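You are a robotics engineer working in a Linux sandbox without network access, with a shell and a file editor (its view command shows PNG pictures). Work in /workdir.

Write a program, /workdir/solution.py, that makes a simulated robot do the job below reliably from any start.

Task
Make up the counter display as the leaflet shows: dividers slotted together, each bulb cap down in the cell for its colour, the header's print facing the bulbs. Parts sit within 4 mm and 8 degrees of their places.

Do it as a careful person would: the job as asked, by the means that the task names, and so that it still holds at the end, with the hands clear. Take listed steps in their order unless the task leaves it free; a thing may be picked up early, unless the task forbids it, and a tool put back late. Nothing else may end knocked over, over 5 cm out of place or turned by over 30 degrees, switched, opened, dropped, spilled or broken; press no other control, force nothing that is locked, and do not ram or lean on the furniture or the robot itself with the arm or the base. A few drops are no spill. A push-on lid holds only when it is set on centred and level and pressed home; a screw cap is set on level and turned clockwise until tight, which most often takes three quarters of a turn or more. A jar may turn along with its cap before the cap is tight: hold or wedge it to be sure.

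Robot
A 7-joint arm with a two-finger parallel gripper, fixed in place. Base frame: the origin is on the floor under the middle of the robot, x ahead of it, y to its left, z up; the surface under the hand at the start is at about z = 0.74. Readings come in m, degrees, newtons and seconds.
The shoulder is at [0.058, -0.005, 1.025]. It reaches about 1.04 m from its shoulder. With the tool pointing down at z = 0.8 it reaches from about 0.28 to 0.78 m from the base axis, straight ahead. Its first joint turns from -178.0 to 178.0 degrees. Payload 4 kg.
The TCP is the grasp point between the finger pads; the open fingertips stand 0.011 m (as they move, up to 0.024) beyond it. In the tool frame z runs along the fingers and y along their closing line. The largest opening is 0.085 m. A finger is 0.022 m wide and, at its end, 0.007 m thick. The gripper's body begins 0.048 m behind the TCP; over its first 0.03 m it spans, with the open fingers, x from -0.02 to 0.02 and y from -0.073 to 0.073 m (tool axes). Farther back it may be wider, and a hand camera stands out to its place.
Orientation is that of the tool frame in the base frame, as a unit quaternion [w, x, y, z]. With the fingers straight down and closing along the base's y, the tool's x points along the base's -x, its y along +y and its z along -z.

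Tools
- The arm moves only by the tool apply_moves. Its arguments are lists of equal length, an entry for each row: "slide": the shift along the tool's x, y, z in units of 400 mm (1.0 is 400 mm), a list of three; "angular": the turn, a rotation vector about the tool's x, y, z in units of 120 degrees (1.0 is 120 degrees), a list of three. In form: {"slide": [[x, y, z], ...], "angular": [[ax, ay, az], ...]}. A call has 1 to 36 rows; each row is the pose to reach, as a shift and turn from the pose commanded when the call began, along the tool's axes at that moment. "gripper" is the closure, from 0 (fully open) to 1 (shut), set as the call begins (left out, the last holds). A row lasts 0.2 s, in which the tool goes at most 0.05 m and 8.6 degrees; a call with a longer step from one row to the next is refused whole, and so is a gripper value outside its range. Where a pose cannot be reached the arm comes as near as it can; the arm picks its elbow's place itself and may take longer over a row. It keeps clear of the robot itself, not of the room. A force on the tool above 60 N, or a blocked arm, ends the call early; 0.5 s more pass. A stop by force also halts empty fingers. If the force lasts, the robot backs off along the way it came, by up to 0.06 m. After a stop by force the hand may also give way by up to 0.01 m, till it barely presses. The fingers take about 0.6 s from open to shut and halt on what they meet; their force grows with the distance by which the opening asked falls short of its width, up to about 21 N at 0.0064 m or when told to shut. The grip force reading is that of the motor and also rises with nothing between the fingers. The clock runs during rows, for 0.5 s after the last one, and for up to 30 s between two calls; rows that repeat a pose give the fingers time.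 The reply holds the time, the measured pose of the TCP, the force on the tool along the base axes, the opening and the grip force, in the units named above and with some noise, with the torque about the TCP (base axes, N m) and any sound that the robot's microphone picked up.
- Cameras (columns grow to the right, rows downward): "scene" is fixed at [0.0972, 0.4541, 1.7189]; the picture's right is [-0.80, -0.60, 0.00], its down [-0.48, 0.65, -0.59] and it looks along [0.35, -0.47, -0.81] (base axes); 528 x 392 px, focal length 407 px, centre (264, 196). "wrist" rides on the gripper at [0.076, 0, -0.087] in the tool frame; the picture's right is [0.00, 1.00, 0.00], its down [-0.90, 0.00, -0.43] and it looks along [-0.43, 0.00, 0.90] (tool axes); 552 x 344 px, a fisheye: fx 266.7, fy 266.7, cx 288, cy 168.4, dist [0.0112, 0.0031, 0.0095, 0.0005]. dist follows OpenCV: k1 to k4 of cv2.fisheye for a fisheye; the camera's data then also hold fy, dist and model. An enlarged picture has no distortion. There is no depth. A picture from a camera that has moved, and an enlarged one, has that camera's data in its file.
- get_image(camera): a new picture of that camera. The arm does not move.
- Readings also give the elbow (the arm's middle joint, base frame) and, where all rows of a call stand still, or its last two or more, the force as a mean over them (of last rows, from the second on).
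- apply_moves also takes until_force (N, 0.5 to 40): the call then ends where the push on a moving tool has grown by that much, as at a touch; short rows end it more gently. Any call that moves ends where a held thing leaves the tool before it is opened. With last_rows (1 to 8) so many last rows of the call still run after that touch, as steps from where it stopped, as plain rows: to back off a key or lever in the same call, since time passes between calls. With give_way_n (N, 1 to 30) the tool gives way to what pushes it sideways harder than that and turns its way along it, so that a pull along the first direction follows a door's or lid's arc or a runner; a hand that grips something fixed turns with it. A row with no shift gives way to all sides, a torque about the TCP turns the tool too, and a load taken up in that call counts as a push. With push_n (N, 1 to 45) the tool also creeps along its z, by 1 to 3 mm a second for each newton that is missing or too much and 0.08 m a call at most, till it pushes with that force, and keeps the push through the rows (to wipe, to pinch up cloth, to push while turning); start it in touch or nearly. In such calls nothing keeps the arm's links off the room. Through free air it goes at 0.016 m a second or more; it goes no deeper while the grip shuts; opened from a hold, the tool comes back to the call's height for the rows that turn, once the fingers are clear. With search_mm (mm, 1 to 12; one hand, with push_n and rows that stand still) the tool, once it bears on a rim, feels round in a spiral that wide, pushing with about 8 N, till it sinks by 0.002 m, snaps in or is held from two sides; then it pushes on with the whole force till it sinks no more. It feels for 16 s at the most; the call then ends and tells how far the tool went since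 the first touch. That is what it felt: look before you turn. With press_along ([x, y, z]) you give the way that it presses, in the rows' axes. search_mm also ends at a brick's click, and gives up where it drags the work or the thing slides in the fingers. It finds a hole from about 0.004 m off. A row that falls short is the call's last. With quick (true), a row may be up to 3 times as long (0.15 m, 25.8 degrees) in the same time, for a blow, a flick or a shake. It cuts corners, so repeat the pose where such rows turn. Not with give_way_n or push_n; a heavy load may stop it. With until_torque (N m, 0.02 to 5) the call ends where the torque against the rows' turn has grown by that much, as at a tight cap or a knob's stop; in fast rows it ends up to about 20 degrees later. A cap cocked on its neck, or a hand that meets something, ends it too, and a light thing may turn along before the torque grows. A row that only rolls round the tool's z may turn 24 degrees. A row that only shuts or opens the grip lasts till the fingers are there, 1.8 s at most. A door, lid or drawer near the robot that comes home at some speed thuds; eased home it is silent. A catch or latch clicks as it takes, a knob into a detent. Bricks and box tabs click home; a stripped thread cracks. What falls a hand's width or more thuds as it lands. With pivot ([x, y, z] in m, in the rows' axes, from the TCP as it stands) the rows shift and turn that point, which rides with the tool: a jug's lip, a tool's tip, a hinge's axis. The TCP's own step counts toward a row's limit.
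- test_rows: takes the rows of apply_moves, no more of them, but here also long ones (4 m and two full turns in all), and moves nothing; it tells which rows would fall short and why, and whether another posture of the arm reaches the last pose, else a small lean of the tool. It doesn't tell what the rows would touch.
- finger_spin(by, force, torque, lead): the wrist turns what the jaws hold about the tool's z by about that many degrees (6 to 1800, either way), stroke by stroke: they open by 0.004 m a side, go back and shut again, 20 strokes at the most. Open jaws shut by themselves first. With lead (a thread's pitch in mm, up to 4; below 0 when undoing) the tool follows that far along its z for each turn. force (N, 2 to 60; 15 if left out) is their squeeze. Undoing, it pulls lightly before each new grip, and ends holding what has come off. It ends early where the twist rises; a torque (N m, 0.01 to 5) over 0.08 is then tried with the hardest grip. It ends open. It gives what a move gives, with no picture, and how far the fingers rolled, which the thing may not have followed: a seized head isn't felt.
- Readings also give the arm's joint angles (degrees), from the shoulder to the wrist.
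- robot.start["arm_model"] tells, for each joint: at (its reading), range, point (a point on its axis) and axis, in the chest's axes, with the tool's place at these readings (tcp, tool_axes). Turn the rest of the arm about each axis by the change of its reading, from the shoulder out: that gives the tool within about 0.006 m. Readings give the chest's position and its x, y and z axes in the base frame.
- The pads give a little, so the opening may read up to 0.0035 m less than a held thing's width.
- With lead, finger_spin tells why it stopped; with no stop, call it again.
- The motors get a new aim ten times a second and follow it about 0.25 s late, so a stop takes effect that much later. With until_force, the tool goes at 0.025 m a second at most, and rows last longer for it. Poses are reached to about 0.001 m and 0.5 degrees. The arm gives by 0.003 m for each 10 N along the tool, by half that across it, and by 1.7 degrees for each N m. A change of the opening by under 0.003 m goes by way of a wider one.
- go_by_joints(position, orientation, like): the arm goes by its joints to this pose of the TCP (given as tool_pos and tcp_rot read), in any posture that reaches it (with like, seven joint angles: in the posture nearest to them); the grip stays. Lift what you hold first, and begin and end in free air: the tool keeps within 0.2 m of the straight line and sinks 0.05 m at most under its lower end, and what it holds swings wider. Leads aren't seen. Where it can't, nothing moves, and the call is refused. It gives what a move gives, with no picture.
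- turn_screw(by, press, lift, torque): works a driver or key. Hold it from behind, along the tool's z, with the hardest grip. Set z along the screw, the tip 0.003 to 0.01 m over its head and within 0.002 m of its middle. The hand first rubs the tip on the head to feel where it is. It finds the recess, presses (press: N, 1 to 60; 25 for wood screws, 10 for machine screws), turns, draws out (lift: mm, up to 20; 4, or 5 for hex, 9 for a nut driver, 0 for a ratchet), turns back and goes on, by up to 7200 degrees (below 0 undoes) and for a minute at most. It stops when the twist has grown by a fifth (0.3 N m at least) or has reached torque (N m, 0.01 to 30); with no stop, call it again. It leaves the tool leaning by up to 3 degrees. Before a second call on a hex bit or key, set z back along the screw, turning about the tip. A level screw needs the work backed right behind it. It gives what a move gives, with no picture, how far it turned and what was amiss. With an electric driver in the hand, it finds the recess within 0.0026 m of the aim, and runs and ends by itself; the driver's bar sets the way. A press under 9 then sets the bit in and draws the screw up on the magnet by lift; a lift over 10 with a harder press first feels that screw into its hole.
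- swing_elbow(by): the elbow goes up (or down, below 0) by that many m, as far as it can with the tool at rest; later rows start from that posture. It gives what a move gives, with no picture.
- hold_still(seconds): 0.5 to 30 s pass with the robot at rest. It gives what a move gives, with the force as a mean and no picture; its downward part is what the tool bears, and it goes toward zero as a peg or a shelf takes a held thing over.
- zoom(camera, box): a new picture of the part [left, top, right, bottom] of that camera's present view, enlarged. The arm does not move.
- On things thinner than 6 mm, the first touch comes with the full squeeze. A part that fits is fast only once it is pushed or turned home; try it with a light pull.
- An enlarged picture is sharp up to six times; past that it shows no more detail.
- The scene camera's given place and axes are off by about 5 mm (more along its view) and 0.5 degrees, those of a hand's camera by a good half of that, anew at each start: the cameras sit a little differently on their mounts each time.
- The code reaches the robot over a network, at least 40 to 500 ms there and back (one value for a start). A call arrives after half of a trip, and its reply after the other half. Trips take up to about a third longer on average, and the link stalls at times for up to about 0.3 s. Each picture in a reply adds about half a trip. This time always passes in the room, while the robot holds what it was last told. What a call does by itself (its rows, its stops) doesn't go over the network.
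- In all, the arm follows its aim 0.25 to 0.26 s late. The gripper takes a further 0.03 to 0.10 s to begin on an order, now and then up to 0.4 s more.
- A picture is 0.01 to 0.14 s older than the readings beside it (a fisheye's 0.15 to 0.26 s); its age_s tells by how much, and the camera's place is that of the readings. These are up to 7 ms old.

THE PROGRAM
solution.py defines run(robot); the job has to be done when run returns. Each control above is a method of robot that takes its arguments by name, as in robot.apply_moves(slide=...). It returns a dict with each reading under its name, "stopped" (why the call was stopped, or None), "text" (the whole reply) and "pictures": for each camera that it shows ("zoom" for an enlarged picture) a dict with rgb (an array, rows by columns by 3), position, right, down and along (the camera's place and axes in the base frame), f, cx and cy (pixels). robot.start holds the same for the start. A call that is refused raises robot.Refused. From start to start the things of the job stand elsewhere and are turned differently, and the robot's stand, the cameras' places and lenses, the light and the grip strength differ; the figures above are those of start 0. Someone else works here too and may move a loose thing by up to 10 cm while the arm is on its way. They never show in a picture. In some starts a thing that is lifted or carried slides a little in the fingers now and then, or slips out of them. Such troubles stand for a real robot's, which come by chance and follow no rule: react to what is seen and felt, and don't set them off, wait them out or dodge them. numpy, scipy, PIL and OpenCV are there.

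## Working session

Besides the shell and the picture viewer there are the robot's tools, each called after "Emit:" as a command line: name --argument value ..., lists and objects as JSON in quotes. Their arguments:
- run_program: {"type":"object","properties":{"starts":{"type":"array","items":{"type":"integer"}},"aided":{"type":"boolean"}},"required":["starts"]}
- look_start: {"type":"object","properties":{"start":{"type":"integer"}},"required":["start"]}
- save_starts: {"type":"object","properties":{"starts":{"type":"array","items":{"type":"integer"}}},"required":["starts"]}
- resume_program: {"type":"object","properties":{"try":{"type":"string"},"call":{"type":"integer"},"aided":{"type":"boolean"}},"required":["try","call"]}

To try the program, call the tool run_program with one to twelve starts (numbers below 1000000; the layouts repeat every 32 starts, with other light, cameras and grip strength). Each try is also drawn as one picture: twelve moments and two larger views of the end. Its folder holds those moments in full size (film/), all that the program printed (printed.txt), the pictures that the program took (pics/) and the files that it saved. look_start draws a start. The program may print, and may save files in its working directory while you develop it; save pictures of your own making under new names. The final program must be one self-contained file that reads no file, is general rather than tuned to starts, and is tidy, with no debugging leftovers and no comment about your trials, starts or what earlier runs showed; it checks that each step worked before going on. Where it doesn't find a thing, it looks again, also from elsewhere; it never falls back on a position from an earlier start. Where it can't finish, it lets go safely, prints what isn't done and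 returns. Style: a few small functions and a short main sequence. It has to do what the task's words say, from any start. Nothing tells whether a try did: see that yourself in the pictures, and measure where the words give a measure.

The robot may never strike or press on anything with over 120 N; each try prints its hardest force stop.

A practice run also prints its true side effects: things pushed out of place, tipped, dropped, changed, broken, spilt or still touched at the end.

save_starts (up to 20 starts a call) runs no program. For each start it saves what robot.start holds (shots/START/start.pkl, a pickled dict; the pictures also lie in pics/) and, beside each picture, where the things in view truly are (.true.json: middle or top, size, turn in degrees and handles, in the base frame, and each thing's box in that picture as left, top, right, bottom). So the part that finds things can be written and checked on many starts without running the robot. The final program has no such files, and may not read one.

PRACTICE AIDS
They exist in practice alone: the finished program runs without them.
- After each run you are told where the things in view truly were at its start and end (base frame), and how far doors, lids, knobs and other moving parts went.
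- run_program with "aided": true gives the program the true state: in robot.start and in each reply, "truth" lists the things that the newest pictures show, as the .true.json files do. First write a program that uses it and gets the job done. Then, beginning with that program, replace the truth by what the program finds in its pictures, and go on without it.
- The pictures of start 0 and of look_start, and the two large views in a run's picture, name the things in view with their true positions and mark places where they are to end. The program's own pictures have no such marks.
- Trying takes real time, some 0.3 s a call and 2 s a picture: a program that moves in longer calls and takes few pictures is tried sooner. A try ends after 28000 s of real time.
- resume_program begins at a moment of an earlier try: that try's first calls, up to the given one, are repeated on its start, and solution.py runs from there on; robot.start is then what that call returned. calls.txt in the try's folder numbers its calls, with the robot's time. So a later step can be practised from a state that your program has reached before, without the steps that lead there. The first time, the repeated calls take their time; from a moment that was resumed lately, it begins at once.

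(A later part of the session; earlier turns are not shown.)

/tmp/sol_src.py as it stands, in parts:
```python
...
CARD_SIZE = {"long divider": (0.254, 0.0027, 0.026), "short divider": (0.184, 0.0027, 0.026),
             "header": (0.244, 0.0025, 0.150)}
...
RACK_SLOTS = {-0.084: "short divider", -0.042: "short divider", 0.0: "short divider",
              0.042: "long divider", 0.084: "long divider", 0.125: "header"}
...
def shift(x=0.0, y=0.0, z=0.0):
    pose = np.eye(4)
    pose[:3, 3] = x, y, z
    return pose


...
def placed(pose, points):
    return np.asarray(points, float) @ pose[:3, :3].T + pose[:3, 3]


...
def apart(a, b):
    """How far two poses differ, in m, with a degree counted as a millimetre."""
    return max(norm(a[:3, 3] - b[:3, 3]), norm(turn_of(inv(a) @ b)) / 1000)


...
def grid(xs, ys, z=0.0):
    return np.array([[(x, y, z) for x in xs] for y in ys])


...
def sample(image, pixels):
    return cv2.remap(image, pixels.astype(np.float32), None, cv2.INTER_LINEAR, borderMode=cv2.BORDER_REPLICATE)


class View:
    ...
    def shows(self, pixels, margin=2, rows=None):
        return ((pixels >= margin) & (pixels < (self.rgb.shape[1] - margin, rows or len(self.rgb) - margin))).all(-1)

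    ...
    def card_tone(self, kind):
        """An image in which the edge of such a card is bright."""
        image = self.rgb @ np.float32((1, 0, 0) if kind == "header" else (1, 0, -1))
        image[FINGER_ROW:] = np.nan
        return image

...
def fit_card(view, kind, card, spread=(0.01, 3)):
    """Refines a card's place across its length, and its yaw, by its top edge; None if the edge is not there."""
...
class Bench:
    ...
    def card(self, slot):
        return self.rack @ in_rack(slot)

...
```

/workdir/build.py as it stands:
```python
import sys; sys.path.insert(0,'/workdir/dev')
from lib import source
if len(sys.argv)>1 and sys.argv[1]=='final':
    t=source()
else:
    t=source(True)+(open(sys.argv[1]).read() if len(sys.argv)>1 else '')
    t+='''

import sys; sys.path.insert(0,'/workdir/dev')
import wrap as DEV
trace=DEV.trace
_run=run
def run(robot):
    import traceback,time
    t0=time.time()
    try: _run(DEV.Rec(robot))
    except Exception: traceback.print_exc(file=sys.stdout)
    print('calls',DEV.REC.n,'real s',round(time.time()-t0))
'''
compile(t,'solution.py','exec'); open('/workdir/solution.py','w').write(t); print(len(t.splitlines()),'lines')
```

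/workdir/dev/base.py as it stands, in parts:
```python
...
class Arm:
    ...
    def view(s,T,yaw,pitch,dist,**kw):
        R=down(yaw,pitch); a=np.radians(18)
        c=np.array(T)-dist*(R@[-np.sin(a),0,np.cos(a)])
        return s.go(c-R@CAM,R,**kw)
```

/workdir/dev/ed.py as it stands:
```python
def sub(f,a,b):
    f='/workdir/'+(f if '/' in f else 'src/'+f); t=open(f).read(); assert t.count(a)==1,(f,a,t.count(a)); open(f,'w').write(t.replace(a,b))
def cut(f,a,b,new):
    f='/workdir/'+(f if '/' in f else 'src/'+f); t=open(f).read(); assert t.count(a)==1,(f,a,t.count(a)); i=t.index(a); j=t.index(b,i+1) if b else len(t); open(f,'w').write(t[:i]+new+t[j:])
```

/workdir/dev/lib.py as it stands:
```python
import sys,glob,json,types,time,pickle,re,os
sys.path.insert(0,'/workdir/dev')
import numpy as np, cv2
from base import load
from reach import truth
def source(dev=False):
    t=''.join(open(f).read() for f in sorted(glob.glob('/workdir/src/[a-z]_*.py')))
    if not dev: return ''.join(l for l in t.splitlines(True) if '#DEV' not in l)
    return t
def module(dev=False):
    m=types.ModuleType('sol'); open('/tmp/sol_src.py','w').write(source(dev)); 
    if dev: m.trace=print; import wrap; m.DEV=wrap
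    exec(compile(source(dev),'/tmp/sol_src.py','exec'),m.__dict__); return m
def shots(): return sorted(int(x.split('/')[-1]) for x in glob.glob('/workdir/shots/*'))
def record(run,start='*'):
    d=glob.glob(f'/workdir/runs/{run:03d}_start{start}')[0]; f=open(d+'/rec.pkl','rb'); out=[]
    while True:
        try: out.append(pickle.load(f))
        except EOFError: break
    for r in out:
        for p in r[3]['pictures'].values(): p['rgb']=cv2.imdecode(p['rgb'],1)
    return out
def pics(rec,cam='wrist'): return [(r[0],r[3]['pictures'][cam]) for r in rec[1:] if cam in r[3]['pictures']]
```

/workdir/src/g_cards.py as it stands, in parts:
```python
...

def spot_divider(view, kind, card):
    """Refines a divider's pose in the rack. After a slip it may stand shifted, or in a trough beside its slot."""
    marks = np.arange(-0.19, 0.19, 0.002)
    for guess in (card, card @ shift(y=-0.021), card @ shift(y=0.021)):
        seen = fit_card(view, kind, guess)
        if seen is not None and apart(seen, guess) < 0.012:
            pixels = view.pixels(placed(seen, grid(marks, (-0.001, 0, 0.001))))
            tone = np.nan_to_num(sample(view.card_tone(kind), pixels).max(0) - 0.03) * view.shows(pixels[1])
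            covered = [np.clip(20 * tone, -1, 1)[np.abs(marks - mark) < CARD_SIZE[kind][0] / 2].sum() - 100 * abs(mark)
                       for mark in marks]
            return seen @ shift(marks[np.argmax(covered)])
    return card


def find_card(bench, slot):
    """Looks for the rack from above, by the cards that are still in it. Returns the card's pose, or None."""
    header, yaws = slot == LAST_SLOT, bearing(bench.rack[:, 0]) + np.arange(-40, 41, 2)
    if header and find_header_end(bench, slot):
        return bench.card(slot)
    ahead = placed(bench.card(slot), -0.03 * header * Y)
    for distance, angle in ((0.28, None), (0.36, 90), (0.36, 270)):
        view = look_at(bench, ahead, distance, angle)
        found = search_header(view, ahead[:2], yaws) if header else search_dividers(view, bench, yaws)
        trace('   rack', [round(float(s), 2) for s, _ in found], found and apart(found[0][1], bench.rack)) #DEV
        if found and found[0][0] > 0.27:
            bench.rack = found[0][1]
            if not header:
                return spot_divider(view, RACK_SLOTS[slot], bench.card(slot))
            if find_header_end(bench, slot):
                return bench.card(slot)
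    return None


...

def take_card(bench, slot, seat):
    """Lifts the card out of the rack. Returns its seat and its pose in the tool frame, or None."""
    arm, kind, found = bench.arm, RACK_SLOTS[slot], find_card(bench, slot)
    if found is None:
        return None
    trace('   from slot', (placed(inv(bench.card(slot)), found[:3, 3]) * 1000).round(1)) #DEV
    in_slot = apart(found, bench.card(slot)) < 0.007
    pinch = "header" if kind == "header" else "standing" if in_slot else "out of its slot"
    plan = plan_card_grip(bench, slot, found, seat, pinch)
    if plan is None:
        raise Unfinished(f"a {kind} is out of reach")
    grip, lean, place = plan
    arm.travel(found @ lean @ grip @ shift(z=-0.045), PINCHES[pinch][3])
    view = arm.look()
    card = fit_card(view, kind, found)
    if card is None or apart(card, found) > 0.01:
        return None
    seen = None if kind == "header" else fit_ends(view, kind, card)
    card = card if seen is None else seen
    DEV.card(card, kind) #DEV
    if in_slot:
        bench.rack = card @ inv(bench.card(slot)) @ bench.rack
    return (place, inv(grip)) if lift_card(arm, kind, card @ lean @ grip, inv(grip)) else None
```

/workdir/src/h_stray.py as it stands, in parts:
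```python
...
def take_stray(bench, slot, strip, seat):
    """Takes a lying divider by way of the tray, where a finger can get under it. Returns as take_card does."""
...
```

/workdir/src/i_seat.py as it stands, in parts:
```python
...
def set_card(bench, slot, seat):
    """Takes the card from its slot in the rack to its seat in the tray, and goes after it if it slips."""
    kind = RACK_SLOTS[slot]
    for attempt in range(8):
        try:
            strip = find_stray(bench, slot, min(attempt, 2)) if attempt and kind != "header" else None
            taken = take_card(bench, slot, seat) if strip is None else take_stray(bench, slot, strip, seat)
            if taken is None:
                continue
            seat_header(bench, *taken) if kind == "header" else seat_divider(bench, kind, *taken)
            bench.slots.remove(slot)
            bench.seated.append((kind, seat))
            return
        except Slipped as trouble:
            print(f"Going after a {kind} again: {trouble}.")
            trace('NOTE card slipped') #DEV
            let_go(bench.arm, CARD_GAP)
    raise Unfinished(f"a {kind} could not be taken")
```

```bash
cd /workdir; python - <<'E'
import sys; sys.path.insert(0,'dev')
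from ed import *
cut('g_cards.py','def spot_divider(','def find_card(','''def spot_divider(view, kind, card):
    """Refines a divider's pose in the rack. After a slip it may stand in a trough beside its slot."""
    for guess in (card, card @ shift(y=-0.021), card @ shift(y=0.021)):
        seen = fit_card(view, kind, guess)
        if seen is not None and apart(seen, guess) < 0.012:
            return seen
    return card


def slid_along(view, kind, card):
    """Shifts a divider's pose along its length to where its top edge shows best."""
    marks = np.arange(-0.19, 0.19, 0.002)
    pixels = view.pixels(placed(card, grid(marks, (-0.001, 0, 0.001))))
    tone = np.nan_to_num(sample(view.card_tone(kind), pixels).max(0) - 0.03) * view.shows(pixels[1])
    covered = [np.clip(20 * tone, -1, 1)[np.abs(marks - mark) < CARD_SIZE[kind][0] / 2].sum() for mark in marks]
    return card @ shift(marks[np.argmax(covered - 100 * np.abs(marks))])


''')
sub('g_cards.py','def find_card(bench, slot):','def find_card(bench, slot, disturbed):')
sub('g_cards.py','''                return spot_divider(view, RACK_SLOTS[slot], bench.card(slot))
''','''                card = spot_divider(view, RACK_SLOTS[slot], bench.card(slot))
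                return slid_along(view, RACK_SLOTS[slot], card) if disturbed else card
''')
sub('g_cards.py','def take_card(bench, slot, seat):','def take_card(bench, slot, seat, disturbed):')
sub('g_cards.py','RACK_SLOTS[slot], find_card(bench, slot)','RACK_SLOTS[slot], find_card(bench, slot, disturbed)')
sub('i_seat.py','taken = take_card(bench, slot, seat) if strip is None else take_stray(bench, slot, strip, seat)','taken = take_card(bench, slot, seat, attempt > 0) if strip is None else take_stray(bench, slot, strip, seat)')
E
grep -n "take_card\|find_card" src/*.py dev/x_*.py; cat src/h_stray.py; cat dev/x_drop3.py
```

```text
src/g_cards.py:102:def find_card(bench, slot, disturbed):
src/g_cards.py:132:def take_card(bench, slot, seat, disturbed):
src/g_cards.py:134:    arm, kind, found = bench.arm, RACK_SLOTS[slot], find_card(bench, slot, disturbed)
src/h_stray.py:139:    """Takes a lying divider by way of the tray, where a finger can get under it. Returns as take_card does."""
src/i_seat.py:86:            taken = take_card(bench, slot, seat, attempt > 0) if strip is None else take_stray(bench, slot, strip, seat)
dev/x_header.py:7:    place,held=take_card(bench,0.125,seat)
dev/x_resume.py:3:_take_card = take_card
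dev/x_resume.py:4:def take_card(*a, first=[1]):
dev/x_resume.py:5:    return first.pop() and None if first else _take_card(*a)


# ---------------------------------------------------------------- a divider that has fallen over

EDGE_GAP = 0.031


def measure_strip(bench, kind, guess):
    """The pose of a lying divider from a close look, or None."""
    for view in looks_along(bench, guess, 0.23):
        score, strip = search_strip(view, kind, guess[:2, 3], 0.04, bearing(guess[:, 0]) + np.arange(-15, 16))
        strip = fit_strip(view, kind, strip) if score > 0.45 else None
        DEV.strip(score, strip, kind) #DEV
        if strip is not None:
            return strip
    return None


def find_stray(bench, slot, sides):
    """Looks under the hand, at the rack and at the tray, from one side or both, for a divider that lies on its face."""
    kind, card, looked = RACK_SLOTS[slot], bench.card(slot), []
    below = shift(*(bench.arm.pose - card)[:2, 3]) @ card
    for place in (below, card, between(card, bench.tray @ shift(z=RIM), 0.5), bench.tray @ shift(z=RIM)):
        if any(norm((place - other)[:2, 3]) < 0.1 for other in looked):
            continue
        looked.append(place)
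        for view in itertools.islice(looks_along(bench, place, 0.34), sides):
            score, guess = search_strip(view, kind, place[:2, 3], 0.14, np.arange(0, 180, 2))
            trace('   stray', score, guess[:3, 3] if score else '') #DEV
            strip = measure_strip(bench, kind, guess) if score > 0.42 else None
            if strip is not None:
                return strip
    return None


def on_edge(strip):
    """The pose that a lying divider would have if it were stood up on its bottom edge."""
    height = CARD_SIZE["long divider"][2]
    return strip @ shift(0, -height / 2, height)


def rests(kind):
    """Places in the tray's frame where a divider can lie with room under it: from the front wall to the
    back wall, or across the long dividers."""
    slope = np.degrees(np.arctan2(BACK_RIM - RIM, TRAY_BACK - TRAY_FRONT)) if kind == "long divider" else 0
    offsets = (0.004,) if slope else (-0.008, -0.02)
    return [shift(x, y, (RIM + BACK_RIM) / 2) @ turn(X, slope) @ turn(UP, yaw + skew)
            for x, skew in ((0.04, 0), (0.09, 0), (0.04, -20), (0.04, 20)) for y in offsets for yaw in (90, 270)]


def plan_edge_grip(bench, slot, strip, seat):
    """Chooses how to hold a lying divider between its edges: (tool in its frame, the hand's lean across it, where
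    to lay it), or None. Only the fingertips may brush against the next card in the rack."""
    kind, hand, solids = RACK_SLOTS[slot], hand_outline(EDGE_GAP), bench.obstacles(slot)
    (length, _, height), body = CARD_SIZE[kind], hand[hand[:, 2] < tips(EDGE_GAP) - 0.02]
    rack = solid(bench.rack, (-0.075, -0.1, 0), (0.075, 0.14, RACK_TOP), 0.003)
    bare, places = [rack] + bench.obstacles(slot, margin=0.0)[1:], rests(kind)

    def grip(offset, pitch, roll, side):
        room = placed(strip, offset * X)[2] - TABLE - np.sin(np.radians(np.abs([pitch, roll]))) @ (0.011, 0.024)
        return shift(offset, 0, -min(0.013, room)) @ turn(Y, pitch) @ turn(UP, side) @ DOWN @ shift(z=-tips(height))

    def reaching(pose):
        return max(strain(pose), strain(pose @ shift(z=-0.04)), strain(shift(z=0.04) @ pose))

    @functools.cache
    def picking(offset, pitch, roll, side):
        pick = strip @ turn(X, roll) @ grip(offset, pitch, roll, side)
        cost = reaching(pick) + crowding(placed(pick, hand), bare)
        return cost if cost == np.inf else cost + crowding(
            np.r_[placed(pick, body), placed(pick @ shift(z=-0.03), body)], solids[1:])

    @functools.cache
    def standing_up(index):
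        return 0 if plan_card_grip(bench, slot, on_edge(bench.tray @ places[index]), seat, "lying") else np.inf

    def costs(offset, pitch, roll, side, index):
        yield 100 * abs(offset) + 60 * abs(places[index][0, 0])
        on_table = placed(strip, offset * X)[2] < TABLE + 0.008
        yield 5 * (abs(pitch) + abs(roll)) if on_table else 0.5 * abs(pitch) + (roll - 12) ** 2 / 15
        yield picking(offset, pitch, roll, side)
        down = bench.tray @ places[index] @ grip(offset, pitch, roll, side)
        yield reaching(down)
        yield crowding(placed(down, hand), solids)
        yield standing_up(index)

    offsets = np.linspace(-1, 1, 17) * (length / 2 - 0.003)
    options = itertools.product(offsets, range(-40, 41, 8), range(-28, 29, 4), (0, 180), range(len(places)))
    best = cheapest(options, costs)
    trace('NOTE edge plan', best, best and [round(float(c), 1) for c in costs(*best)]) #DEV
    return best and (grip(*best[:4]), turn(X, best[2]), places[best[4]])


def lay_on_tray(bench, slot, strip, seat):
    """Lifts a lying divider by its edges and lays it across the tray. Returns its pose there, or None.
    One that has flipped round between the pads is let go at a slant, so that it falls flat."""
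    arm, (length, _, height) = bench.arm, CARD_SIZE[RACK_SLOTS[slot]]
    plan = plan_edge_grip(bench, slot, strip, seat)
    if plan is None:
        raise Unfinished(f"a fallen {RACK_SLOTS[slot]} is out of reach")
    (grip, lean, rest), outline = plan, strokes(box(-length / 2, length / 2, -height / 2, height / 2), 8)[:, 0]
    pick = strip @ lean @ grip
    arm.travel(pick @ shift(z=-0.04), EDGE_GAP)
    arm.trim(pick @ shift(z=-0.04), np.zeros(3))
    arm.feel(shift(*(arm.pose - arm.measured)[:2, 3]) @ pick, 3.0, 0.003)
    trace('NOTE edge grip off', (arm.measured - pick)[:3, 3]) #DEV
    if not 0.0012 < arm.grip(0) < 1.15 * height:
        let_go(arm, EDGE_GAP)
        return None
    held = inv(shift(z=min(0.003, (arm.measured - pick)[2, 3])) @ grip)
    arm.load = placed(held, outline)
    arm.line(shift(z=0.035) @ arm.pose, 0.008)
    aim(bench, rest, held, outline, lambda view, strip: None)
    arm.feel(shift(z=-0.004) @ bench.tray @ rest @ inv(held), 3.0)
    if arm.opening < height / 2:
        trace('NOTE flipped') #DEV
        arm.line(shift(z=0.004) @ arm.pose @ held @ turn(X, 30) @ inv(held))
    let_go(arm, EDGE_GAP + 0.004)
    return bench.tray @ rest


def stand_up(arm, card, lean, grip):
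    """Squeezes a divider that lies on the tray, with the hand leaning so that its edges slide round, then turns
    it upright. The upper finger keeps still, as a stop for the bottom edge. False if something is in the way."""
    hinge, astride = shift(z=PINCHES["lying"][1]), card @ lean @ ASTRIDE @ grip
    arm.travel(astride @ shift(z=-0.045), EDGE_GAP)
    if not arm.feel(astride):
        let_go(arm, EDGE_GAP)
        return False
    arm.trim(astride, np.zeros(3))
    for width in (0.018, 0.0135, 0.009, 0.005):
        arm.grip(width)
        hand = shift(0, width / 2, ASTRIDE[2, 3]) @ grip
        arm.line(card @ lean @ hand)
    return arm.glide([card @ inv(hinge) @ turn(turn_of(lean), share) @ hinge @ hand for share in np.linspace(1, 0, 10)])


def take_stray(bench, slot, strip, seat):
    """Takes a lying divider by way of the tray, where a finger can get under it. Returns as take_card does."""
    arm, kind = bench.arm, RACK_SLOTS[slot]
    rest = lay_on_tray(bench, slot, strip, seat)
    strip = None if rest is None else measure_strip(bench, kind, rest)
    if strip is None:
        return None
    card = on_edge(rest @ standing(*placed(inv(rest), strip[:3, 3])[:2], bearing((inv(rest) @ strip)[:, 0])))
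    plan = plan_card_grip(bench, slot, card, seat, "lying")
    if plan is None:
        return None
    grip, lean, place = plan
    lifted = stand_up(arm, card, lean, grip) and lift_card(arm, kind, card @ grip, inv(grip))
    return (place, inv(grip)) if lifted else None


_lift_card = lift_card
PENDING = []
def lift_card(arm, kind, pose, held):
    ok = _lift_card(arm, kind, pose, held)
    if ok and PENDING:
        dist = PENDING.pop()
        way = unit((BENCH.tray - arm.pose)[:3, 3] * [1, 1, 0])
        up = shift(z=RNG.choice([0.84, 0.968, 0.968]) - arm.pose[2, 3]) @ arm.pose
        if twist(up) is None:
            up = shift(*unit((SHOULDER - up[:3, 3]) * [1, 1, 0]) * 0.02) @ up
        arm.line(shift(*dist * way + RNG.uniform(-0.004, 0.004) * BENCH.rack[:3, 1]) @ up, 0.04)
        trace('NOTE test drop', kind, round(dist, 3))
        arm.load = arm.load[:0]
        arm.line(shift(*0.003 * way) @ arm.pose @ turn(UP, RNG.uniform(-3, 3)), 0.03, gripper=0.8)
        arm.robot.hold_still(seconds=1.0)
        raise Slipped("staged")
    return ok


def run(robot):
    global BENCH, RNG
    BENCH = bench = Bench(Arm(robot))
    survey(bench); read_leaflet(bench); find_rack(bench)
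    RNG = np.random.default_rng(int(abs(bench.tray[0, 3]) * 1e3) // 3 + SEED)
    top = FLOOR + CARD_SIZE["long divider"][2]
    jobs = [(slot, shift(0, y, top)) for slot, y in ((0.042, CELL / 2), (0.084, -CELL / 2))]
    jobs += [(slot, shift(x, 0, top) @ turn(UP, 90)) for slot, x in ((0.0, -CELL), (-0.042, 0), (-0.084, CELL))]
    done = 0
    try:
        for slot, seat in jobs:
            PENDING[:] = [float(RNG.uniform(0, 0.008))]
            set_card(bench, slot, seat); done += 1
    except Unfinished as e:
        print('UNFINISHED', e)
    print('DONE', done)
    look_at(bench, placed(bench.card(jobs[min(done, 4)][0]), np.zeros(3)), 0.36)
SEED = 0
```

```bash
cd /workdir; cat src/c_arm.py src/h_bulbs.py
```

```text
# ---------------------------------------------------------------- the arm

SHOULDER, UPPER_ARM, FOREARM, HAND = np.array([0.06, 0.0, 1.025]), 0.4208, 0.3143, 0.3096
DOWN = turn(Y, 180)
OPEN, CRUISE = 0.085, TABLE + 0.23
HOVER = TABLE + 0.088  # a carried thing waits with its lowest point at this height
CAMERA, CAMERA_LEAN, SIGHT = np.array([0.0762, 0.0, -0.0865]), 25.5, unit(np.array([-0.2, 0.0, 1.0]))
FINGER_ROW = 205  # the hand's pictures are free of the fingers above this row


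def tips(opening):
    """How far the fingertips stand beyond the TCP."""
    return np.sqrt(0.0575 ** 2 - (opening / 2 - 0.0057) ** 2) - 0.033


def hand_outline(opening):
    """Points on the gripper, the wrist and the cameras, in the tool frame."""
    end, side = tips(opening), opening / 2
    heights = [-0.24, -0.11, -0.088, -0.064, end - 0.050, end - 0.037, end - 0.033, end]
    depths = [0.042, 0.042, 0.036, 0.020, 0.018, 0.013, 0.011, 0.011]
    widths = [0.042, 0.042, 0.060, 0.064 + side / 5, side + 0.032, side + 0.018, side + 0.007, side + 0.007]
    sections = [box(-0.007, 0.007, -side - y, side + y, end - z) for y in (0.01, 0.013) for z in (0.013, 0.025)]
    sections += [box(0.058, 0.102, -0.024, 0.024, z) for z in (-0.08, -0.10, -0.12)]
    sections += [box(-0.058, 0.0, -0.025, 0.025, z) for z in (-0.09, -0.125)]
    sections += [box(0.0, 0.078, -0.047, 0.047, z) for z in (-0.14, -0.17)]
    for z in np.r_[heights, np.arange(-0.22, end, 0.012)]:
        x, y = np.interp(z, heights, depths), np.interp(z, heights, widths)
        sections.append(box(-x, x, -y, y, z))
    return np.concatenate(sections + [strokes(section, 4)[:, 0] for section in sections])


def twist(pose):
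    """The last joint's turn from its stop (0 to 360) with the elbow up, or None if the pose is out of reach."""
    wrist = pose[:3, 3] - HAND * pose[:3, 2] - SHOULDER
    span = norm(wrist)
    if not 0.27 < span < 0.726:
        return None
    along = (UPPER_ARM ** 2 - FOREARM ** 2 + span ** 2) / (2 * span)
    elbow = along * unit(wrist) + np.sqrt(UPPER_ARM ** 2 - along ** 2) * unit(UP - wrist * wrist[2] / span ** 2)
    forearm = unit(wrist - elbow) @ pose[:3, :3]
    return bearing(-forearm) % 360 if -0.40 < forearm[2] < 0.985 else None


def strain(pose):
    """A cost for being near the last joint's stop; infinite out of reach."""
    angle = twist(pose)
    return np.inf if angle is None else 3 * max(0.0, 18 - abs(wrap(angle)))


def polar(pose, angle):
    """The pose as azimuth, radius, height, yaw and lean; the yaw is counted on for the given twist."""
    offset, z = pose[:3, 3] - SHOULDER, pose[:3, 2]
    lean = unit(np.cross(z, UP)) * np.degrees(np.arccos(np.clip(-z[2], -1, 1)))
    yaw, azimuth = bearing((turn(-lean) @ pose @ DOWN)[:3, 0]), bearing(offset)
    return np.array([azimuth, norm(offset[:2]), pose[2, 3], azimuth + angle + wrap(yaw - azimuth - angle), *lean])


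def from_polar(azimuth, radius, height, yaw, *lean):
    x, y, _ = SHOULDER + radius * turn(UP, azimuth)[:3, 0]
    return shift(x, y, height) @ turn(lean) @ turn(UP, yaw) @ DOWN


def viewpoint(target, distance, angle, slant=0):
    """A tool pose with about the given twist and outward lean whose camera sees the target past the fingers."""
    for lean in sorted(range(-30, 70, 5), key=lambda lean: abs(lean - slant)):
        pose = (shift(*target) @ turn(UP, bearing(target - SHOULDER)) @ turn(Y, -lean) @ turn(UP, angle) @ DOWN
                @ shift(*-(CAMERA + distance * SIGHT)))
        if twist(pose) is not None:
            return pose
    raise Unfinished("a place to be looked at is out of reach")


class Arm:
    """Keeps track of the commanded pose, on which all rows build, and of the latest readings."""

    def __init__(self, robot):
        self.robot, self.mount, self.gains, self.bias = robot, np.zeros(6), np.ones(3), np.zeros(3)
        self.keep_off, self.load = [], np.zeros((0, 3))
        self._read(robot.start)
        self.pose = self.measured

    def _read(self, reply):
        self.measured = shift(*reply["tool_pos"] + self.bias)
        self.measured[:3, :3] = Rotation.from_quat(np.roll(reply["tcp_rot"], -1)).as_matrix()
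        self.opening, self.joints = reply["gripper_width"], reply["joint angles"]
        self.force, self.torque = np.array(reply["force"]), np.array(reply["torque"])
        if len(self.load) and (self.opening < 0.0012 or "left the tool" in (reply["stopped"] or "")):
            self.pose, self.load = self.measured, self.load[:0]
            raise Slipped("a thing slipped out of the fingers")
        return reply

    def look(self):
        """A picture from the hand, with the tool's pose at that moment."""
        view = View(self.robot.get_image(camera="wrist")["pictures"]["wrist"], self.mount, self.gains)
        camera = shift(*view.picture["position"])
        camera[:3, :3] = np.transpose([view.picture[key] for key in ("right", "down", "along")])
        view.tool = camera @ inv(shift(*CAMERA) @ turn(Y, -CAMERA_LEAN) @ turn(UP, 90))
        self.bias += 0.2 * (view.tool - self.measured)[:3, 3].clip(-0.001, 0.001)
        self.pose, self.measured = between(self.pose, view.tool, 0.6), view.tool
        return view

    def follow(self, path, **options):
        """Runs through the poses, one a row. False if the arm stopped short."""
        while path:
            steps = itertools.takewhile(lambda step: norm(turn_of(step)) < 135, inv(self.pose) @ path[:36])
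            slides, turns = zip(*[(list(step[:3, 3] / 0.4), list(turn_of(step) / 120)) for step in steps])
            reply = self._read(self.robot.apply_moves(slide=list(slides), angular=list(turns), **options))
            self.pose, path = path[len(slides) - 1], path[len(slides):]
            if reply["stopped"] or apart(self.pose, self.measured) > 0.008:
                self.pose = self.measured
                return False
        return True

    def glide(self, way, pace=0.046, **options):
        """Follows a finely given way from the present pose at an even pace, easing in and out."""
        way = [self.pose] + way
        steps = [inv(a) @ b for a, b in zip(way, way[1:])]
        effort = np.cumsum([0] + [max(norm(s[:3, 3]) / pace, norm(turn_of(s)) / 7.8, 1e-6) for s in steps])
        rows = np.r_[0.5, np.ones(int(effort[-1])), 0.5, 0.1, 0.0]
        marks = np.interp(np.cumsum(rows) / rows.sum() * effort[-1], effort, np.arange(len(way)))
        before = np.minimum(marks.astype(int), len(way) - 2)
        return self.follow([between(way[i], way[i + 1], mark - i) for i, mark in zip(before, marks)], **options)

    def line(self, goal, pace=0.03, **options):
        return self.glide([goal], pace, **options)

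    def feel(self, goal, force=4.0, step=0.005):
        """Goes slowly in a straight line. False if it met something on the way."""
        count = int(apart(self.pose, goal) / step) + 1
        return self.follow([between(self.pose, goal, (i + 1) / count) for i in range(count)], until_force=force)

    def tangled(self):
        """Whether the shoulder or the wrist is flipped over, so that its joints would soon meet their stops."""
        swivel = wrap(self.joints[0] - bearing(self.pose[:3, 3] - SHOULDER))
        return abs(swivel) > 90 or abs(self.joints[4]) > 110 or self.joints[5] < -20

    def untangle(self):
        """Brings the arm back to its usual posture, high up and near the base."""
        self.line(shift(z=max(0.01, CRUISE - self.pose[2, 3])) @ self.pose)
        azimuth, _, _, yaw, *_ = polar(self.pose, 180)
        for radius, height in ((0.45, 1.08), (0.48, 1.05), (0.51, 1.02), (0.42, 1.1)):
            pose = from_polar(azimuth, radius, height, yaw, 0, 0, 0)
            self.line(shift(*(pose - self.pose)[:3, 3]) @ self.pose)
            quaternion = np.roll(Rotation.from_matrix(pose[:3, :3]).as_quat(), 1)
            with contextlib.suppress(self.robot.Refused):
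                self._read(self.robot.go_by_joints(position=list(pose[:3, 3]), orientation=list(quaternion),
                                                   like=[azimuth, 20, 0, 80, 0, 80, twist(pose) - 180]))
                self.pose = self.measured
                return

    def travel(self, goal, opening=None):
        """Goes up, round the base and down to the goal. Where the way is blocked or out of reach, the arm
        draws in and the hand leans less."""
        if self.tangled():
            trace('NOTE untangle', self.joints) #DEV
            self.untangle()
        start, end = polar(self.pose, self.joints[6] + 180), polar(goal, twist(goal) or 180)
        outline = np.r_[hand_outline(self.opening), self.load]
        height = max(min(start[2], end[2]), CRUISE, HOVER + 0.02 + outline[:, 2].max())
        corners = [start, end]
        if max(norm((goal - self.pose)[:2, 3]) / 0.03, abs(end[3] - start[3]) / 15, norm((end - start)[4:]) / 10) > 1:
            corners[1:1] = [np.r_[c[:2], max(c[2], height), c[3:]] for c in corners]
        way = []
        for a, b in zip(corners, corners[1:]):
            for place in np.linspace(a, b, 21)[1:]:
                while place[1] > 0.45 and (twist(from_polar(*place)) is None or
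                                           clearance(placed(from_polar(*place), outline), self.keep_off) < 0.012):
                    place[1] -= 0.004
                while norm(place[4:]) > 10 and twist(from_polar(*place)) is None:
                    place[4:] *= 0.9
                way.append(from_polar(*place))
        return self.glide(way + [goal], **({} if opening is None else {"gripper": 1 - opening / OPEN}))

    def trim(self, goal, point=None):
        """Shifts sideways until a point of the tool frame, else the load's foot, is where the goal would have it."""
        if point is None:
            heights = placed(goal, self.load)[:, 2]
            point = self.load[heights < heights.min() + 0.002].mean(0)
        for _ in range(2):
            x, y, _ = placed(goal, point) - placed(self.measured, point)
            if np.hypot(x, y) > 0.0007:
                self.follow([shift(0.8 * x, 0.8 * y) @ self.pose] * 2)

    def press(self, **options):
        """Pushes down lightly for a moment; with search_mm it also feels round for an opening."""
        still = [[0.0, 0.0, 0.0]] * 6
        self._read(self.robot.apply_moves(slide=still, angular=still, push_n=7, press_along=list(-self.pose[2, :3]),
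                                          **options))
        self.pose = self.measured

    def grip(self, opening):
        self.follow([self.pose], gripper=1 - opening / OPEN)
        return self.opening


# ---------------------------------------------------------------- bulbs

BULB_GAP, DEEP, SHALLOW = 0.064, 0.008, -0.003  # the opening, and how far the fingertips go past the globe's middle
ANY_YAW = range(0, 360, 15)
ACROSS, ASKEW = ([yaw for yaw in ANY_YAW if abs(wrap(2 * yaw)) <= 2 * limit] for limit in (15, 45))
BULB_OUTLINE = np.r_[ring(GLOBE, 8), ring(CAP_RADIUS, 4) - STEM * UP]


def plan_bulb_grip(bench, view, bulb, cell, yaws, depth=DEEP):
    """Chooses how to hold a bulb: (tool in the bulb's frame, its seat), or None. The hand is pitched to reach
    far, and to take a lying bulb so that it can be turned upright."""
    at_bulb, at_tray = bench.obstacles(cell), bench.obstacles(cell, walls=False)
    wide, narrow, now = hand_outline(BULB_GAP), hand_outline(2 * GLOBE + 0.005), bench.arm.joints[6] + 180
    cluttered = 1 - view.table()

    def poses(yaw, pitch, corner):
        grip = turn(UP, yaw) @ turn(Y, pitch) @ DOWN @ shift(z=depth - tips(2 * GLOBE))
        return grip, in_cell(cell) @ turn(UP, corner - yaw)

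    def costs(yaw, pitch, corner):
        yield pitch ** 2 / 60
        grip, seat = poses(yaw, pitch, corner)
        pick, down = bulb @ grip, bench.tray @ seat @ grip
        yield 110 * (1 + pick[2, 2])
        yield max(strain(pick), strain(pick @ shift(z=-0.06)), strain(shift(z=0.03) @ pick))
        yield max(strain(down), strain(shift(z=HOVER - SEAT) @ down))
        yield (abs(twist(pick) - now) + abs(twist(pick) - twist(down))) / 30
        hand = placed(pick, wide)
        yield crowding(hand, at_bulb)
        yield crowding(placed(shift(z=0.005) @ down, narrow), at_tray)
        low = hand[hand[:, 2] < FLOOR + 0.003]
        yield 2 * sample(cluttered, view.pixels(low)[None]).sum() if len(low) else 0

    best = cheapest(itertools.product(yaws, range(-56, 57, 4), (45, 135, 225, 315)), costs)
    return best and poses(*best)


def measure_bulb(view, colour, bulb):
    """Finds how far a held bulb has slid up or down. The reach is short, lest a bulb behind it pass for its rim."""
    miss, sight = globe_miss(view, colour, bulb[:3, 3], reach=1 / 6), unit(bulb[:3, 3] - view.origin)
    return None if miss is None else shift(z=miss[2] / (1.1 - sight[2] ** 2)) @ bulb


def reach_for_bulb(arm, colour, bulb, grip, doubt):
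    """Puts the open fingers round a bulb that must be within doubt of its pose. Returns its refined pose, or None."""
    arm.travel(bulb @ grip @ shift(z=-0.06), BULB_GAP)
    miss = globe_miss(arm.look(), colour, bulb[:3, 3])
    DEV.bulb(bulb, miss) #DEV
    if miss is None or norm(miss) > doubt:
        return None
    bulb = shift(*0.6 * miss[:2]) @ bulb
    if arm.feel(bulb @ grip):
        return bulb
    let_go(arm, BULB_GAP)
    return None


def lift_bulb(arm, colour, bulb, grip, doubt):
    """Grips and lifts a bulb. Returns its pose in the tool frame, or None."""
    bulb = reach_for_bulb(arm, colour, bulb, grip, doubt)
    if bulb is None:
        return None
    if 0.038 < arm.grip(0) < 0.05:
        held = inv(arm.measured) @ bulb
        arm.load = placed(held, BULB_OUTLINE)
        if arm.line(shift(z=0.03) @ arm.pose, 0.012):
            return held
    let_go(arm, BULB_GAP)
    return None


def seat_bulb(bench, colour, seat, held):
    """Puts the bulb in the hand into its cell. True if it stays there once it is let go."""
    arm = bench.arm
    if not put(bench, seat, held, BULB_OUTLINE, FLOOR - SEAT, lambda view, bulb: measure_bulb(view, colour, bulb)):
        put_aside(bench)
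        return False
    trace('   off centre', ((arm.measured @ held - bench.tray @ seat)[:3, 3] * 1000).round(1)) #DEV
    arm.trim(bench.tray @ seat @ inv(held), held[:3, 3])
    let_go(arm, 2 * GLOBE + 0.005)
    miss = globe_miss(arm.look(), colour, (bench.tray @ seat)[:3, 3])
    trace('   seated miss', None if miss is None else (miss * 1000).round(1)) #DEV
    return miss is not None and norm(miss) < 0.009


def bring_bulb(bench, colour, centre, cell, second_try):
    """One try at bringing the bulb last seen at the centre to the cell. A bulb that cannot be turned upright
    from where it rests is first laid somewhere better. False if the hand has not lifted it."""
    view = look_at(bench, centre, 0.22)
    bench.forget(centre)
    bench.note_bulbs(view)
    near = [other for other in bench.bulbs(colour) if norm((other - centre)[:2]) < 0.04]
    if not near:
        return False
    bulb, tilt = fit_bulb(view, colour, near[0])
    bench.forget(bulb[:3, 3])
    awkward = tilt == LEANING or (tilt == LYING and second_try)
    direct = not awkward and plan_bulb_grip(bench, view, bulb, cell, ACROSS if tilt else ANY_YAW)
    if not direct:
        bulb = shift(*bulb[:3, 3]) @ turn(UP, bearing(bulb[:3, 0]))
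    plan = direct or plan_bulb_grip(bench, view, bulb, cell, *((ASKEW, SHALLOW) if tilt == LYING else (ACROSS, DEEP)))
    held = plan and lift_bulb(bench.arm, colour, bulb, plan[0], 0.003 if direct else 0.008)
    if held is None:
        bench.loose.append((colour, bulb[:3, 3]))
        return False
    if not direct:
        put_aside(bench)
    elif seat_bulb(bench, colour, plan[1], held):
        bench.filled += 1
    return True


def set_bulb(bench, colour):
    """Fills the next cell with a bulb of the colour."""
    arm, index, misses = bench.arm, bench.filled, 0
    for _ in range(10):
        known = find_bulbs(bench, colour)
        try:
            handled = bring_bulb(bench, colour, known[misses // 2 % len(known)], CELLS[index], misses % 2)
        except Slipped as trouble:
            print(f"Going after a {colour} bulb again: {trouble}.")
            trace('NOTE bulb slipped') #DEV
            handled = True
            let_go(arm, BULB_GAP)
        if bench.filled > index:
            return
        misses = 0 if handled else misses + 1
        if handled:
            bench.note_bulbs(look_at(bench, arm.pose[:3, 3] * [1, 1, 0] + (TABLE + GLOBE) * UP, 0.3))
    raise Unfinished(f"a {colour} bulb could not be put into its cell")


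def straighten(bench, view, colour, cell, lean):
    """Stands up a bulb that leans in its hole: the closing fingers push it one way, the hand draws it the other."""
    arm, upright = bench.arm, bench.tray @ in_cell(cell)
    plan = plan_bulb_grip(bench, view, shift(*lean) @ upright, cell, ANY_YAW, 0.003)
    if plan and reach_for_bulb(arm, colour, shift(*lean) @ upright, plan[0], 0.004) is not None:
        down = upright @ plan[0]
        arm.line(arm.pose @ shift(y=(inv(arm.measured) @ down)[1, 3]), 0.003)
        arm.grip(0)
        arm.trim(down, np.zeros(3))
        arm.press()
        let_go(arm, 2 * GLOBE + 0.005)


def check_bulbs(bench):
    """Looks at the filled cells from above until every bulb stands upright in its own."""
    for limit in np.linspace(0.003, 0.0045, 7):
        view = find_tray(bench)
        leans = [globe_lean(view, colour, (bench.tray @ in_cell(cell))[:3, 3])
                 for colour, cell in zip(bench.plan, CELLS[:bench.filled])]
        trace('   leans', [None if lean is None else round(float(norm(lean)) * 1000, 1) for lean in leans]) #DEV
        if all(lean is not None and norm(lean) < limit for lean in leans):
            return
        worst = np.argmax([0 if lean is None else norm(lean) for lean in leans])
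        if leans[worst] is not None and norm(leans[worst]) >= limit:
            trace('NOTE straighten', worst, (leans[worst] * 1000).round(1)) #DEV
            straighten(bench, view, bench.plan[worst], CELLS[worst], leans[worst])
    raise Unfinished("a bulb does not stand upright in its cell")
```

```bash
cd /workdir; python build.py dev/x_drop3.py
```

```text
1653 lines
```

Emit:
run_program --starts '[1016,1025,1030,1003,1020,1012]' --aided true

```text
start 1016: the program ran to its end; ended at 386 s after 200 calls; force stops 0; side effects: none; picture: runs/061_start1016/film.png
truly, at the start (base frame, m): display tray middle [0.303, 0.515, 0.769], turned -45.0 degrees; long divider middle [0.045, 0.735, 0.761], turned -30.0 degrees; long divider middle [0.066, 0.772, 0.761], turned -30.0 degrees; short divider middle [-0.019, 0.626, 0.761], turned -30.0 degrees; short divider middle [0.003, 0.663, 0.761], turned -30.0 degrees; short divider middle [0.024, 0.699, 0.761], turned -30.0 degrees; header card middle [0.086, 0.806, 0.823], turned -30.0 degrees; yellow party bulb middle [0.715, 0.412, 0.776], turned 109.0 degrees; blue party bulb middle [0.381, 0.238, 0.776], turned -25.0 degrees; green party bulb middle [0.53, 0.572, 0.776], turned 18.0 degrees; red party bulb middle [0.625, 0.275, 0.78], turned -49.0 degrees; blue party bulb middle [0.619, 0.446, 0.776], turned -131.0 degrees; green party bulb middle [0.561, 0.493, 0.776], turned -38.0 degrees; red party bulb middle [0.447, 0.153, 0.776], turned -166.0 degrees; yellow party bulb middle [0.159, 0.441, 0.776], turned 141.0 degrees; green party bulb middle [0.677, 0.33, 0.776], turned 124.0 degrees
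truly, at the end (base frame, m): display tray middle [0.303, 0.515, 0.769], turned -45.0 degrees; long divider middle [0.322, 0.534, 0.775], turned -45.0 degrees; long divider middle [0.278, 0.49, 0.775], turned -45.0 degrees; short divider middle [0.344, 0.468, 0.775], turned -135.0 degrees; short divider middle [0.3, 0.512, 0.775], turned -135.0 degrees; short divider middle [0.257, 0.556, 0.775], turned 45.0 degrees; header card middle [0.088, 0.804, 0.823], turned -31.0 degrees; yellow party bulb middle [0.715, 0.412, 0.776], turned 109.0 degrees; blue party bulb middle [0.381, 0.238, 0.776], turned -25.0 degrees; green party bulb middle [0.53, 0.572, 0.776], turned 18.0 degrees; red party bulb middle [0.625, 0.275, 0.78], turned -49.0 degrees; blue party bulb middle [0.619, 0.446, 0.776], turned -131.0 degrees; green party bulb middle [0.561, 0.493, 0.776], turned -38.0 degrees; red party bulb middle [0.447, 0.153, 0.776], turned -166.0 degrees; yellow party bulb middle [0.159, 0.441, 0.776], turned 141.0 degrees; green party bulb middle [0.677, 0.33, 0.776], turned 124.0 degrees
Going after a long divider again: staged.
Going after a long divider again: staged.
Going after a short divider again: staged.
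Going after a short divider again: a thing slipped out of the fingers.
Going after a short divider again: staged.
DONE 5
calls 200 real s 306

start 1025: the program ran to its end; ended at 522 s after 232 calls; force stops 0; side effects: none; picture: runs/061_start1025/film.png
truly, at the start (base frame, m): display tray middle [0.584, -0.193, 0.769], turned -137.0 degrees; long divider middle [0.819, -0.028, 0.761], turned -126.0 degrees; long divider middle [0.853, -0.052, 0.761], turned -126.0 degrees; short divider middle [0.716, 0.045, 0.761], turned -126.0 degrees; short divider middle [0.75, 0.021, 0.761], turned -126.0 degrees; short divider middle [0.784, -0.004, 0.761], turned -126.0 degrees; header card middle [0.885, -0.075, 0.823], turned -126.0 degrees; yellow party bulb middle [0.357, -0.594, 0.759], turned -121.0 degrees; blue party bulb middle [0.586, -0.585, 0.776], turned 75.0 degrees; green party bulb middle [0.228, -0.3, 0.776], turned 5.0 degrees; red party bulb middle [0.442, -0.388, 0.78], turned -135.0 degrees; blue party bulb middle [0.538, -0.439, 0.776], turned -121.0 degrees; green party bulb middle [0.126, -0.406, 0.776], turned -52.0 degrees; red party bulb middle [0.406, -0.487, 0.776], turned -164.0 degrees; yellow party bulb middle [0.359, -0.16, 0.776], turned -160.0 degrees; green party bulb middle [0.158, -0.504, 0.776], turned 48.0 degrees
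truly, at the end (base frame, m): display tray middle [0.585, -0.193, 0.769], turned -137.0 degrees; long divider middle [0.603, -0.214, 0.775], turned -138.0 degrees; long divider middle [0.562, -0.168, 0.775], turned 42.0 degrees; short divider middle [0.536, -0.233, 0.775], turned 132.0 degrees; short divider middle [0.583, -0.191, 0.775], turned -48.0 degrees; short divider middle [0.628, -0.149, 0.775], turned 132.0 degrees; header card middle [0.885, -0.075, 0.823], turned -125.0 degrees; yellow party bulb middle [0.357, -0.594, 0.759], turned -121.0 degrees; blue party bulb middle [0.586, -0.585, 0.776], turned 75.0 degrees; green party bulb middle [0.228, -0.3, 0.776], turned 5.0 degrees; red party bulb middle [0.442, -0.388, 0.78], turned -135.0 degrees; blue party bulb middle [0.538, -0.439, 0.776], turned -121.0 degrees; green party bulb middle [0.126, -0.406, 0.776], turned -52.0 degrees; red party bulb middle [0.406, -0.487, 0.776], turned -164.0 degrees; yellow party bulb middle [0.359, -0.16, 0.776], turned -160.0 degrees; green party bulb middle [0.158, -0.504, 0.776], turned 48.0 degrees
Going after a long divider again: staged.
Going after a long divider again: staged.
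Going after a short divider again: staged.
Going after a short divider again: a thing slipped out of the fingers.
Going after a short divider again: staged.
Going after a short divider again: staged.
DONE 5
calls 232 real s 379

start 1030: the program ran to its end; ended at 455 s after 226 calls; force stops 0; side effects: none; picture: runs/061_start1030/film.png
truly, at the start (base frame, m): display tray middle [0.271, 0.482, 0.769], turned -47.0 degrees; long divider middle [0.081, 0.699, 0.761], turned -54.0 degrees; long divider middle [0.115, 0.724, 0.761], turned -54.0 degrees; short divider middle [-0.021, 0.625, 0.761], turned -54.0 degrees; short divider middle [0.013, 0.65, 0.761], turned -54.0 degrees; short divider middle [0.047, 0.674, 0.761], turned -54.0 degrees; header card middle [0.147, 0.747, 0.823], turned -54.0 degrees; yellow party bulb middle [0.226, 0.271, 0.776], turned -68.0 degrees; blue party bulb middle [0.466, 0.124, 0.776], turned 138.0 degrees; green party bulb middle [0.527, 0.05, 0.776], turned -175.0 degrees; red party bulb middle [0.546, 0.282, 0.78], turned 177.0 degrees; blue party bulb middle [0.481, 0.54, 0.776], turned -33.0 degrees; green party bulb middle [0.553, 0.46, 0.776], turned -106.0 degrees; red party bulb middle [0.415, 0.328, 0.78], turned -45.0 degrees; yellow party bulb middle [0.711, 0.39, 0.776], turned -151.0 degrees; green party bulb middle [0.359, 0.176, 0.776], turned -90.0 degrees
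truly, at the end (base frame, m): display tray middle [0.27, 0.484, 0.769], turned -47.0 degrees; long divider middle [0.289, 0.503, 0.775], turned 133.0 degrees; long divider middle [0.244, 0.46, 0.775], turned 133.0 degrees; short divider middle [0.309, 0.436, 0.775], turned -137.0 degrees; short divider middle [0.267, 0.482, 0.775], turned -137.0 degrees; short divider middle [0.224, 0.527, 0.775], turned -137.0 degrees; header card middle [0.147, 0.746, 0.823], turned -54.0 degrees; yellow party bulb middle [0.226, 0.271, 0.776], turned -68.0 degrees; blue party bulb middle [0.466, 0.124, 0.776], turned 138.0 degrees; green party bulb middle [0.527, 0.05, 0.776], turned -175.0 degrees; red party bulb middle [0.546, 0.282, 0.78], turned 177.0 degrees; blue party bulb middle [0.481, 0.54, 0.776], turned -33.0 degrees; green party bulb middle [0.553, 0.46, 0.776], turned -106.0 degrees; red party bulb middle [0.415, 0.328, 0.78], turned -45.0 degrees; yellow party bulb middle [0.711, 0.39, 0.776], turned -151.0 degrees; green party bulb middle [0.359, 0.176, 0.776], turned -90.0 degrees
Going after a long divider again: staged.
Going after a long divider again: staged.
Going after a short divider again: staged.
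Going after a short divider again: staged.
Going after a short divider again: a thing slipped out of the fingers.
DONE 5
calls 226 real s 346

start 1003: the program ran to its end; ended at 355 s after 159 calls; force stops 0; side effects: none; picture: runs/061_start1003/film.png
truly, at the start (base frame, m): display tray middle [0.497, -0.012, 0.769], turned -91.0 degrees; long divider middle [0.475, 0.305, 0.761], turned -91.0 degrees; long divider middle [0.517, 0.304, 0.761], turned -91.0 degrees; short divider middle [0.349, 0.307, 0.761], turned -91.0 degrees; short divider middle [0.391, 0.307, 0.761], turned -91.0 degrees; short divider middle [0.433, 0.306, 0.761], turned -91.0 degrees; header card middle [0.557, 0.304, 0.823], turned -91.0 degrees; yellow party bulb middle [0.678, -0.091, 0.776], turned 7.0 degrees; blue party bulb middle [0.658, -0.478, 0.776], turned -133.0 degrees; green party bulb middle [0.336, -0.322, 0.776], turned 159.0 degrees; red party bulb middle [0.688, -0.188, 0.776], turned 160.0 degrees; blue party bulb middle [0.259, -0.043, 0.776], turned -128.0 degrees; green party bulb middle [0.331, -0.14, 0.776], turned -59.0 degrees; red party bulb middle [0.681, 0.076, 0.776], turned 25.0 degrees; yellow party bulb middle [0.387, -0.484, 0.776], turned -114.0 degrees; green party bulb middle [0.544, -0.503, 0.776], turned 74.0 degrees
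truly, at the end (base frame, m): display tray middle [0.497, -0.012, 0.769], turned -91.0 degrees; long divider middle [0.524, -0.014, 0.775], turned -91.0 degrees; long divider middle [0.539, 0.307, 0.755], turned -90.0 degrees; short divider middle [0.35, 0.306, 0.761], turned -91.0 degrees; short divider middle [0.392, 0.306, 0.761], turned -91.0 degrees; short divider middle [0.434, 0.305, 0.761], turned -91.0 degrees; header card middle [0.564, 0.3, 0.823], turned -90.0 degrees; yellow party bulb middle [0.678, -0.091, 0.776], turned 7.0 degrees; blue party bulb middle [0.658, -0.478, 0.776], turned -133.0 degrees; green party bulb middle [0.336, -0.322, 0.776], turned 159.0 degrees; red party bulb middle [0.688, -0.188, 0.776], turned 160.0 degrees; blue party bulb middle [0.259, -0.043, 0.776], turned -128.0 degrees; green party bulb middle [0.331, -0.14, 0.776], turned -59.0 degrees; red party bulb middle [0.681, 0.076, 0.776], turned 25.0 degrees; yellow party bulb middle [0.387, -0.484, 0.776], turned -114.0 degrees; green party bulb middle [0.544, -0.503, 0.776], turned 74.0 degrees
Going after a long divider again: staged.
Going after a long divider again: staged.
UNFINISHED a long divider could not be taken
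DONE 1
calls 159 real s 271

start 1020: the program ran to its end; ended at 774 s after 355 calls; force stops 0; side effects: none; picture: runs/061_start1020/film.png
truly, at the start (base frame, m): display tray middle [0.421, 0.457, 0.769], turned -131.0 degrees; long divider middle [0.222, 0.631, 0.761], turned -43.0 degrees; long divider middle [0.251, 0.662, 0.761], turned -43.0 degrees; short divider middle [0.136, 0.539, 0.761], turned -43.0 degrees; short divider middle [0.165, 0.57, 0.761], turned -43.0 degrees; short divider middle [0.194, 0.6, 0.761], turned -43.0 degrees; header card middle [0.278, 0.691, 0.823], turned -43.0 degrees; yellow party bulb middle [0.549, 0.356, 0.776], turned 103.0 degrees; blue party bulb middle [0.451, 0.136, 0.776], turned 92.0 degrees; green party bulb middle [0.717, 0.338, 0.776], turned 46.0 degrees; red party bulb middle [0.621, 0.404, 0.776], turned 130.0 degrees; blue party bulb middle [0.594, 0.007, 0.776], turned 174.0 degrees; green party bulb middle [0.688, 0.125, 0.78], turned -45.0 degrees; red party bulb middle [0.528, 0.064, 0.776], turned 19.0 degrees; yellow party bulb middle [0.865, 0.174, 0.776], turned 119.0 degrees; green party bulb middle [0.78, 0.275, 0.776], turned 97.0 degrees
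truly, at the end (base frame, m): display tray middle [0.421, 0.456, 0.769], turned -131.0 degrees; long divider middle [0.443, 0.439, 0.775], turned -131.0 degrees; long divider middle [0.396, 0.48, 0.775], turned 49.0 degrees; short divider middle [0.378, 0.413, 0.775], turned -41.0 degrees; short divider middle [0.419, 0.459, 0.775], turned -41.0 degrees; short divider middle [0.46, 0.505, 0.775], turned 139.0 degrees; header card middle [0.276, 0.689, 0.823], turned -43.0 degrees; yellow party bulb middle [0.549, 0.356, 0.776], turned 103.0 degrees; blue party bulb middle [0.451, 0.136, 0.776], turned 92.0 degrees; green party bulb middle [0.717, 0.338, 0.776], turned 46.0 degrees; red party bulb middle [0.621, 0.404, 0.776], turned 130.0 degrees; blue party bulb middle [0.594, 0.007, 0.776], turned 174.0 degrees; green party bulb middle [0.688, 0.125, 0.78], turned -45.0 degrees; red party bulb middle [0.528, 0.064, 0.776], turned 19.0 degrees; yellow party bulb middle [0.865, 0.174, 0.776], turned 119.0 degrees; green party bulb middle [0.78, 0.275, 0.776], turned 97.0 degrees
Going after a long divider again: staged.
Going after a long divider again: staged.
Going after a short divider again: staged.
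Going after a short divider again: staged.
Going after a short divider again: staged.
DONE 5
calls 339 real s 516

start 1012: the program ran to its end; ended at 493 s after 233 calls; force stops 0; side effects: none; picture: runs/061_start1012/film.png
truly, at the start (base frame, m): display tray middle [0.407, 0.144, 0.769], turned 175.0 degrees; long divider middle [0.477, 0.449, 0.761], turned -87.0 degrees; long divider middle [0.519, 0.451, 0.761], turned -87.0 degrees; short divider middle [0.351, 0.443, 0.761], turned -87.0 degrees; short divider middle [0.393, 0.445, 0.761], turned -87.0 degrees; short divider middle [0.435, 0.447, 0.761], turned -87.0 degrees; header card middle [0.558, 0.452, 0.823], turned -87.0 degrees; yellow party bulb middle [0.627, 0.022, 0.776], turned 85.0 degrees; blue party bulb middle [0.36, -0.409, 0.776], turned -107.0 degrees; green party bulb middle [0.44, -0.398, 0.776], turned -21.0 degrees; red party bulb middle [0.616, 0.141, 0.776], turned 158.0 degrees; blue party bulb middle [0.42, -0.009, 0.776], turned 78.0 degrees; green party bulb middle [0.689, -0.234, 0.776], turned 46.0 degrees; red party bulb middle [0.309, -0.059, 0.776], turned 58.0 degrees; yellow party bulb middle [0.475, -0.174, 0.78], turned -90.0 degrees; green party bulb middle [0.306, -0.3, 0.776], turned 43.0 degrees
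truly, at the end (base frame, m): display tray middle [0.406, 0.144, 0.769], turned 175.0 degrees; long divider middle [0.405, 0.116, 0.775], turned 175.0 degrees; long divider middle [0.409, 0.178, 0.775], turned 175.0 degrees; short divider middle [0.345, 0.152, 0.775], turned -94.0 degrees; short divider middle [0.468, 0.141, 0.775], turned -94.0 degrees; header card middle [0.559, 0.452, 0.823], turned -88.0 degrees; yellow party bulb middle [0.627, 0.022, 0.776], turned 85.0 degrees; blue party bulb middle [0.36, -0.409, 0.776], turned -107.0 degrees; red party bulb middle [0.616, 0.141, 0.776], turned 158.0 degrees; green party bulb middle [0.689, -0.234, 0.776], turned 46.0 degrees; red party bulb middle [0.309, -0.059, 0.776], turned 58.0 degrees; green party bulb middle [0.306, -0.3, 0.776], turned 43.0 degrees; red party bulb middle [0.323, -0.178, 0.776], turned 22.0 degrees; blue party bulb middle [0.647, -0.059, 0.776], turned 100.0 degrees; divider stand middle [0.457, 0.448, 0.755], turned -88.0 degrees
Going after a long divider again: staged.
Going after a long divider again: staged.
Going after a short divider again: staged.
Going after a short divider again: staged.
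Going after a short divider again: staged.
DONE 5
calls 233 real s 348
```

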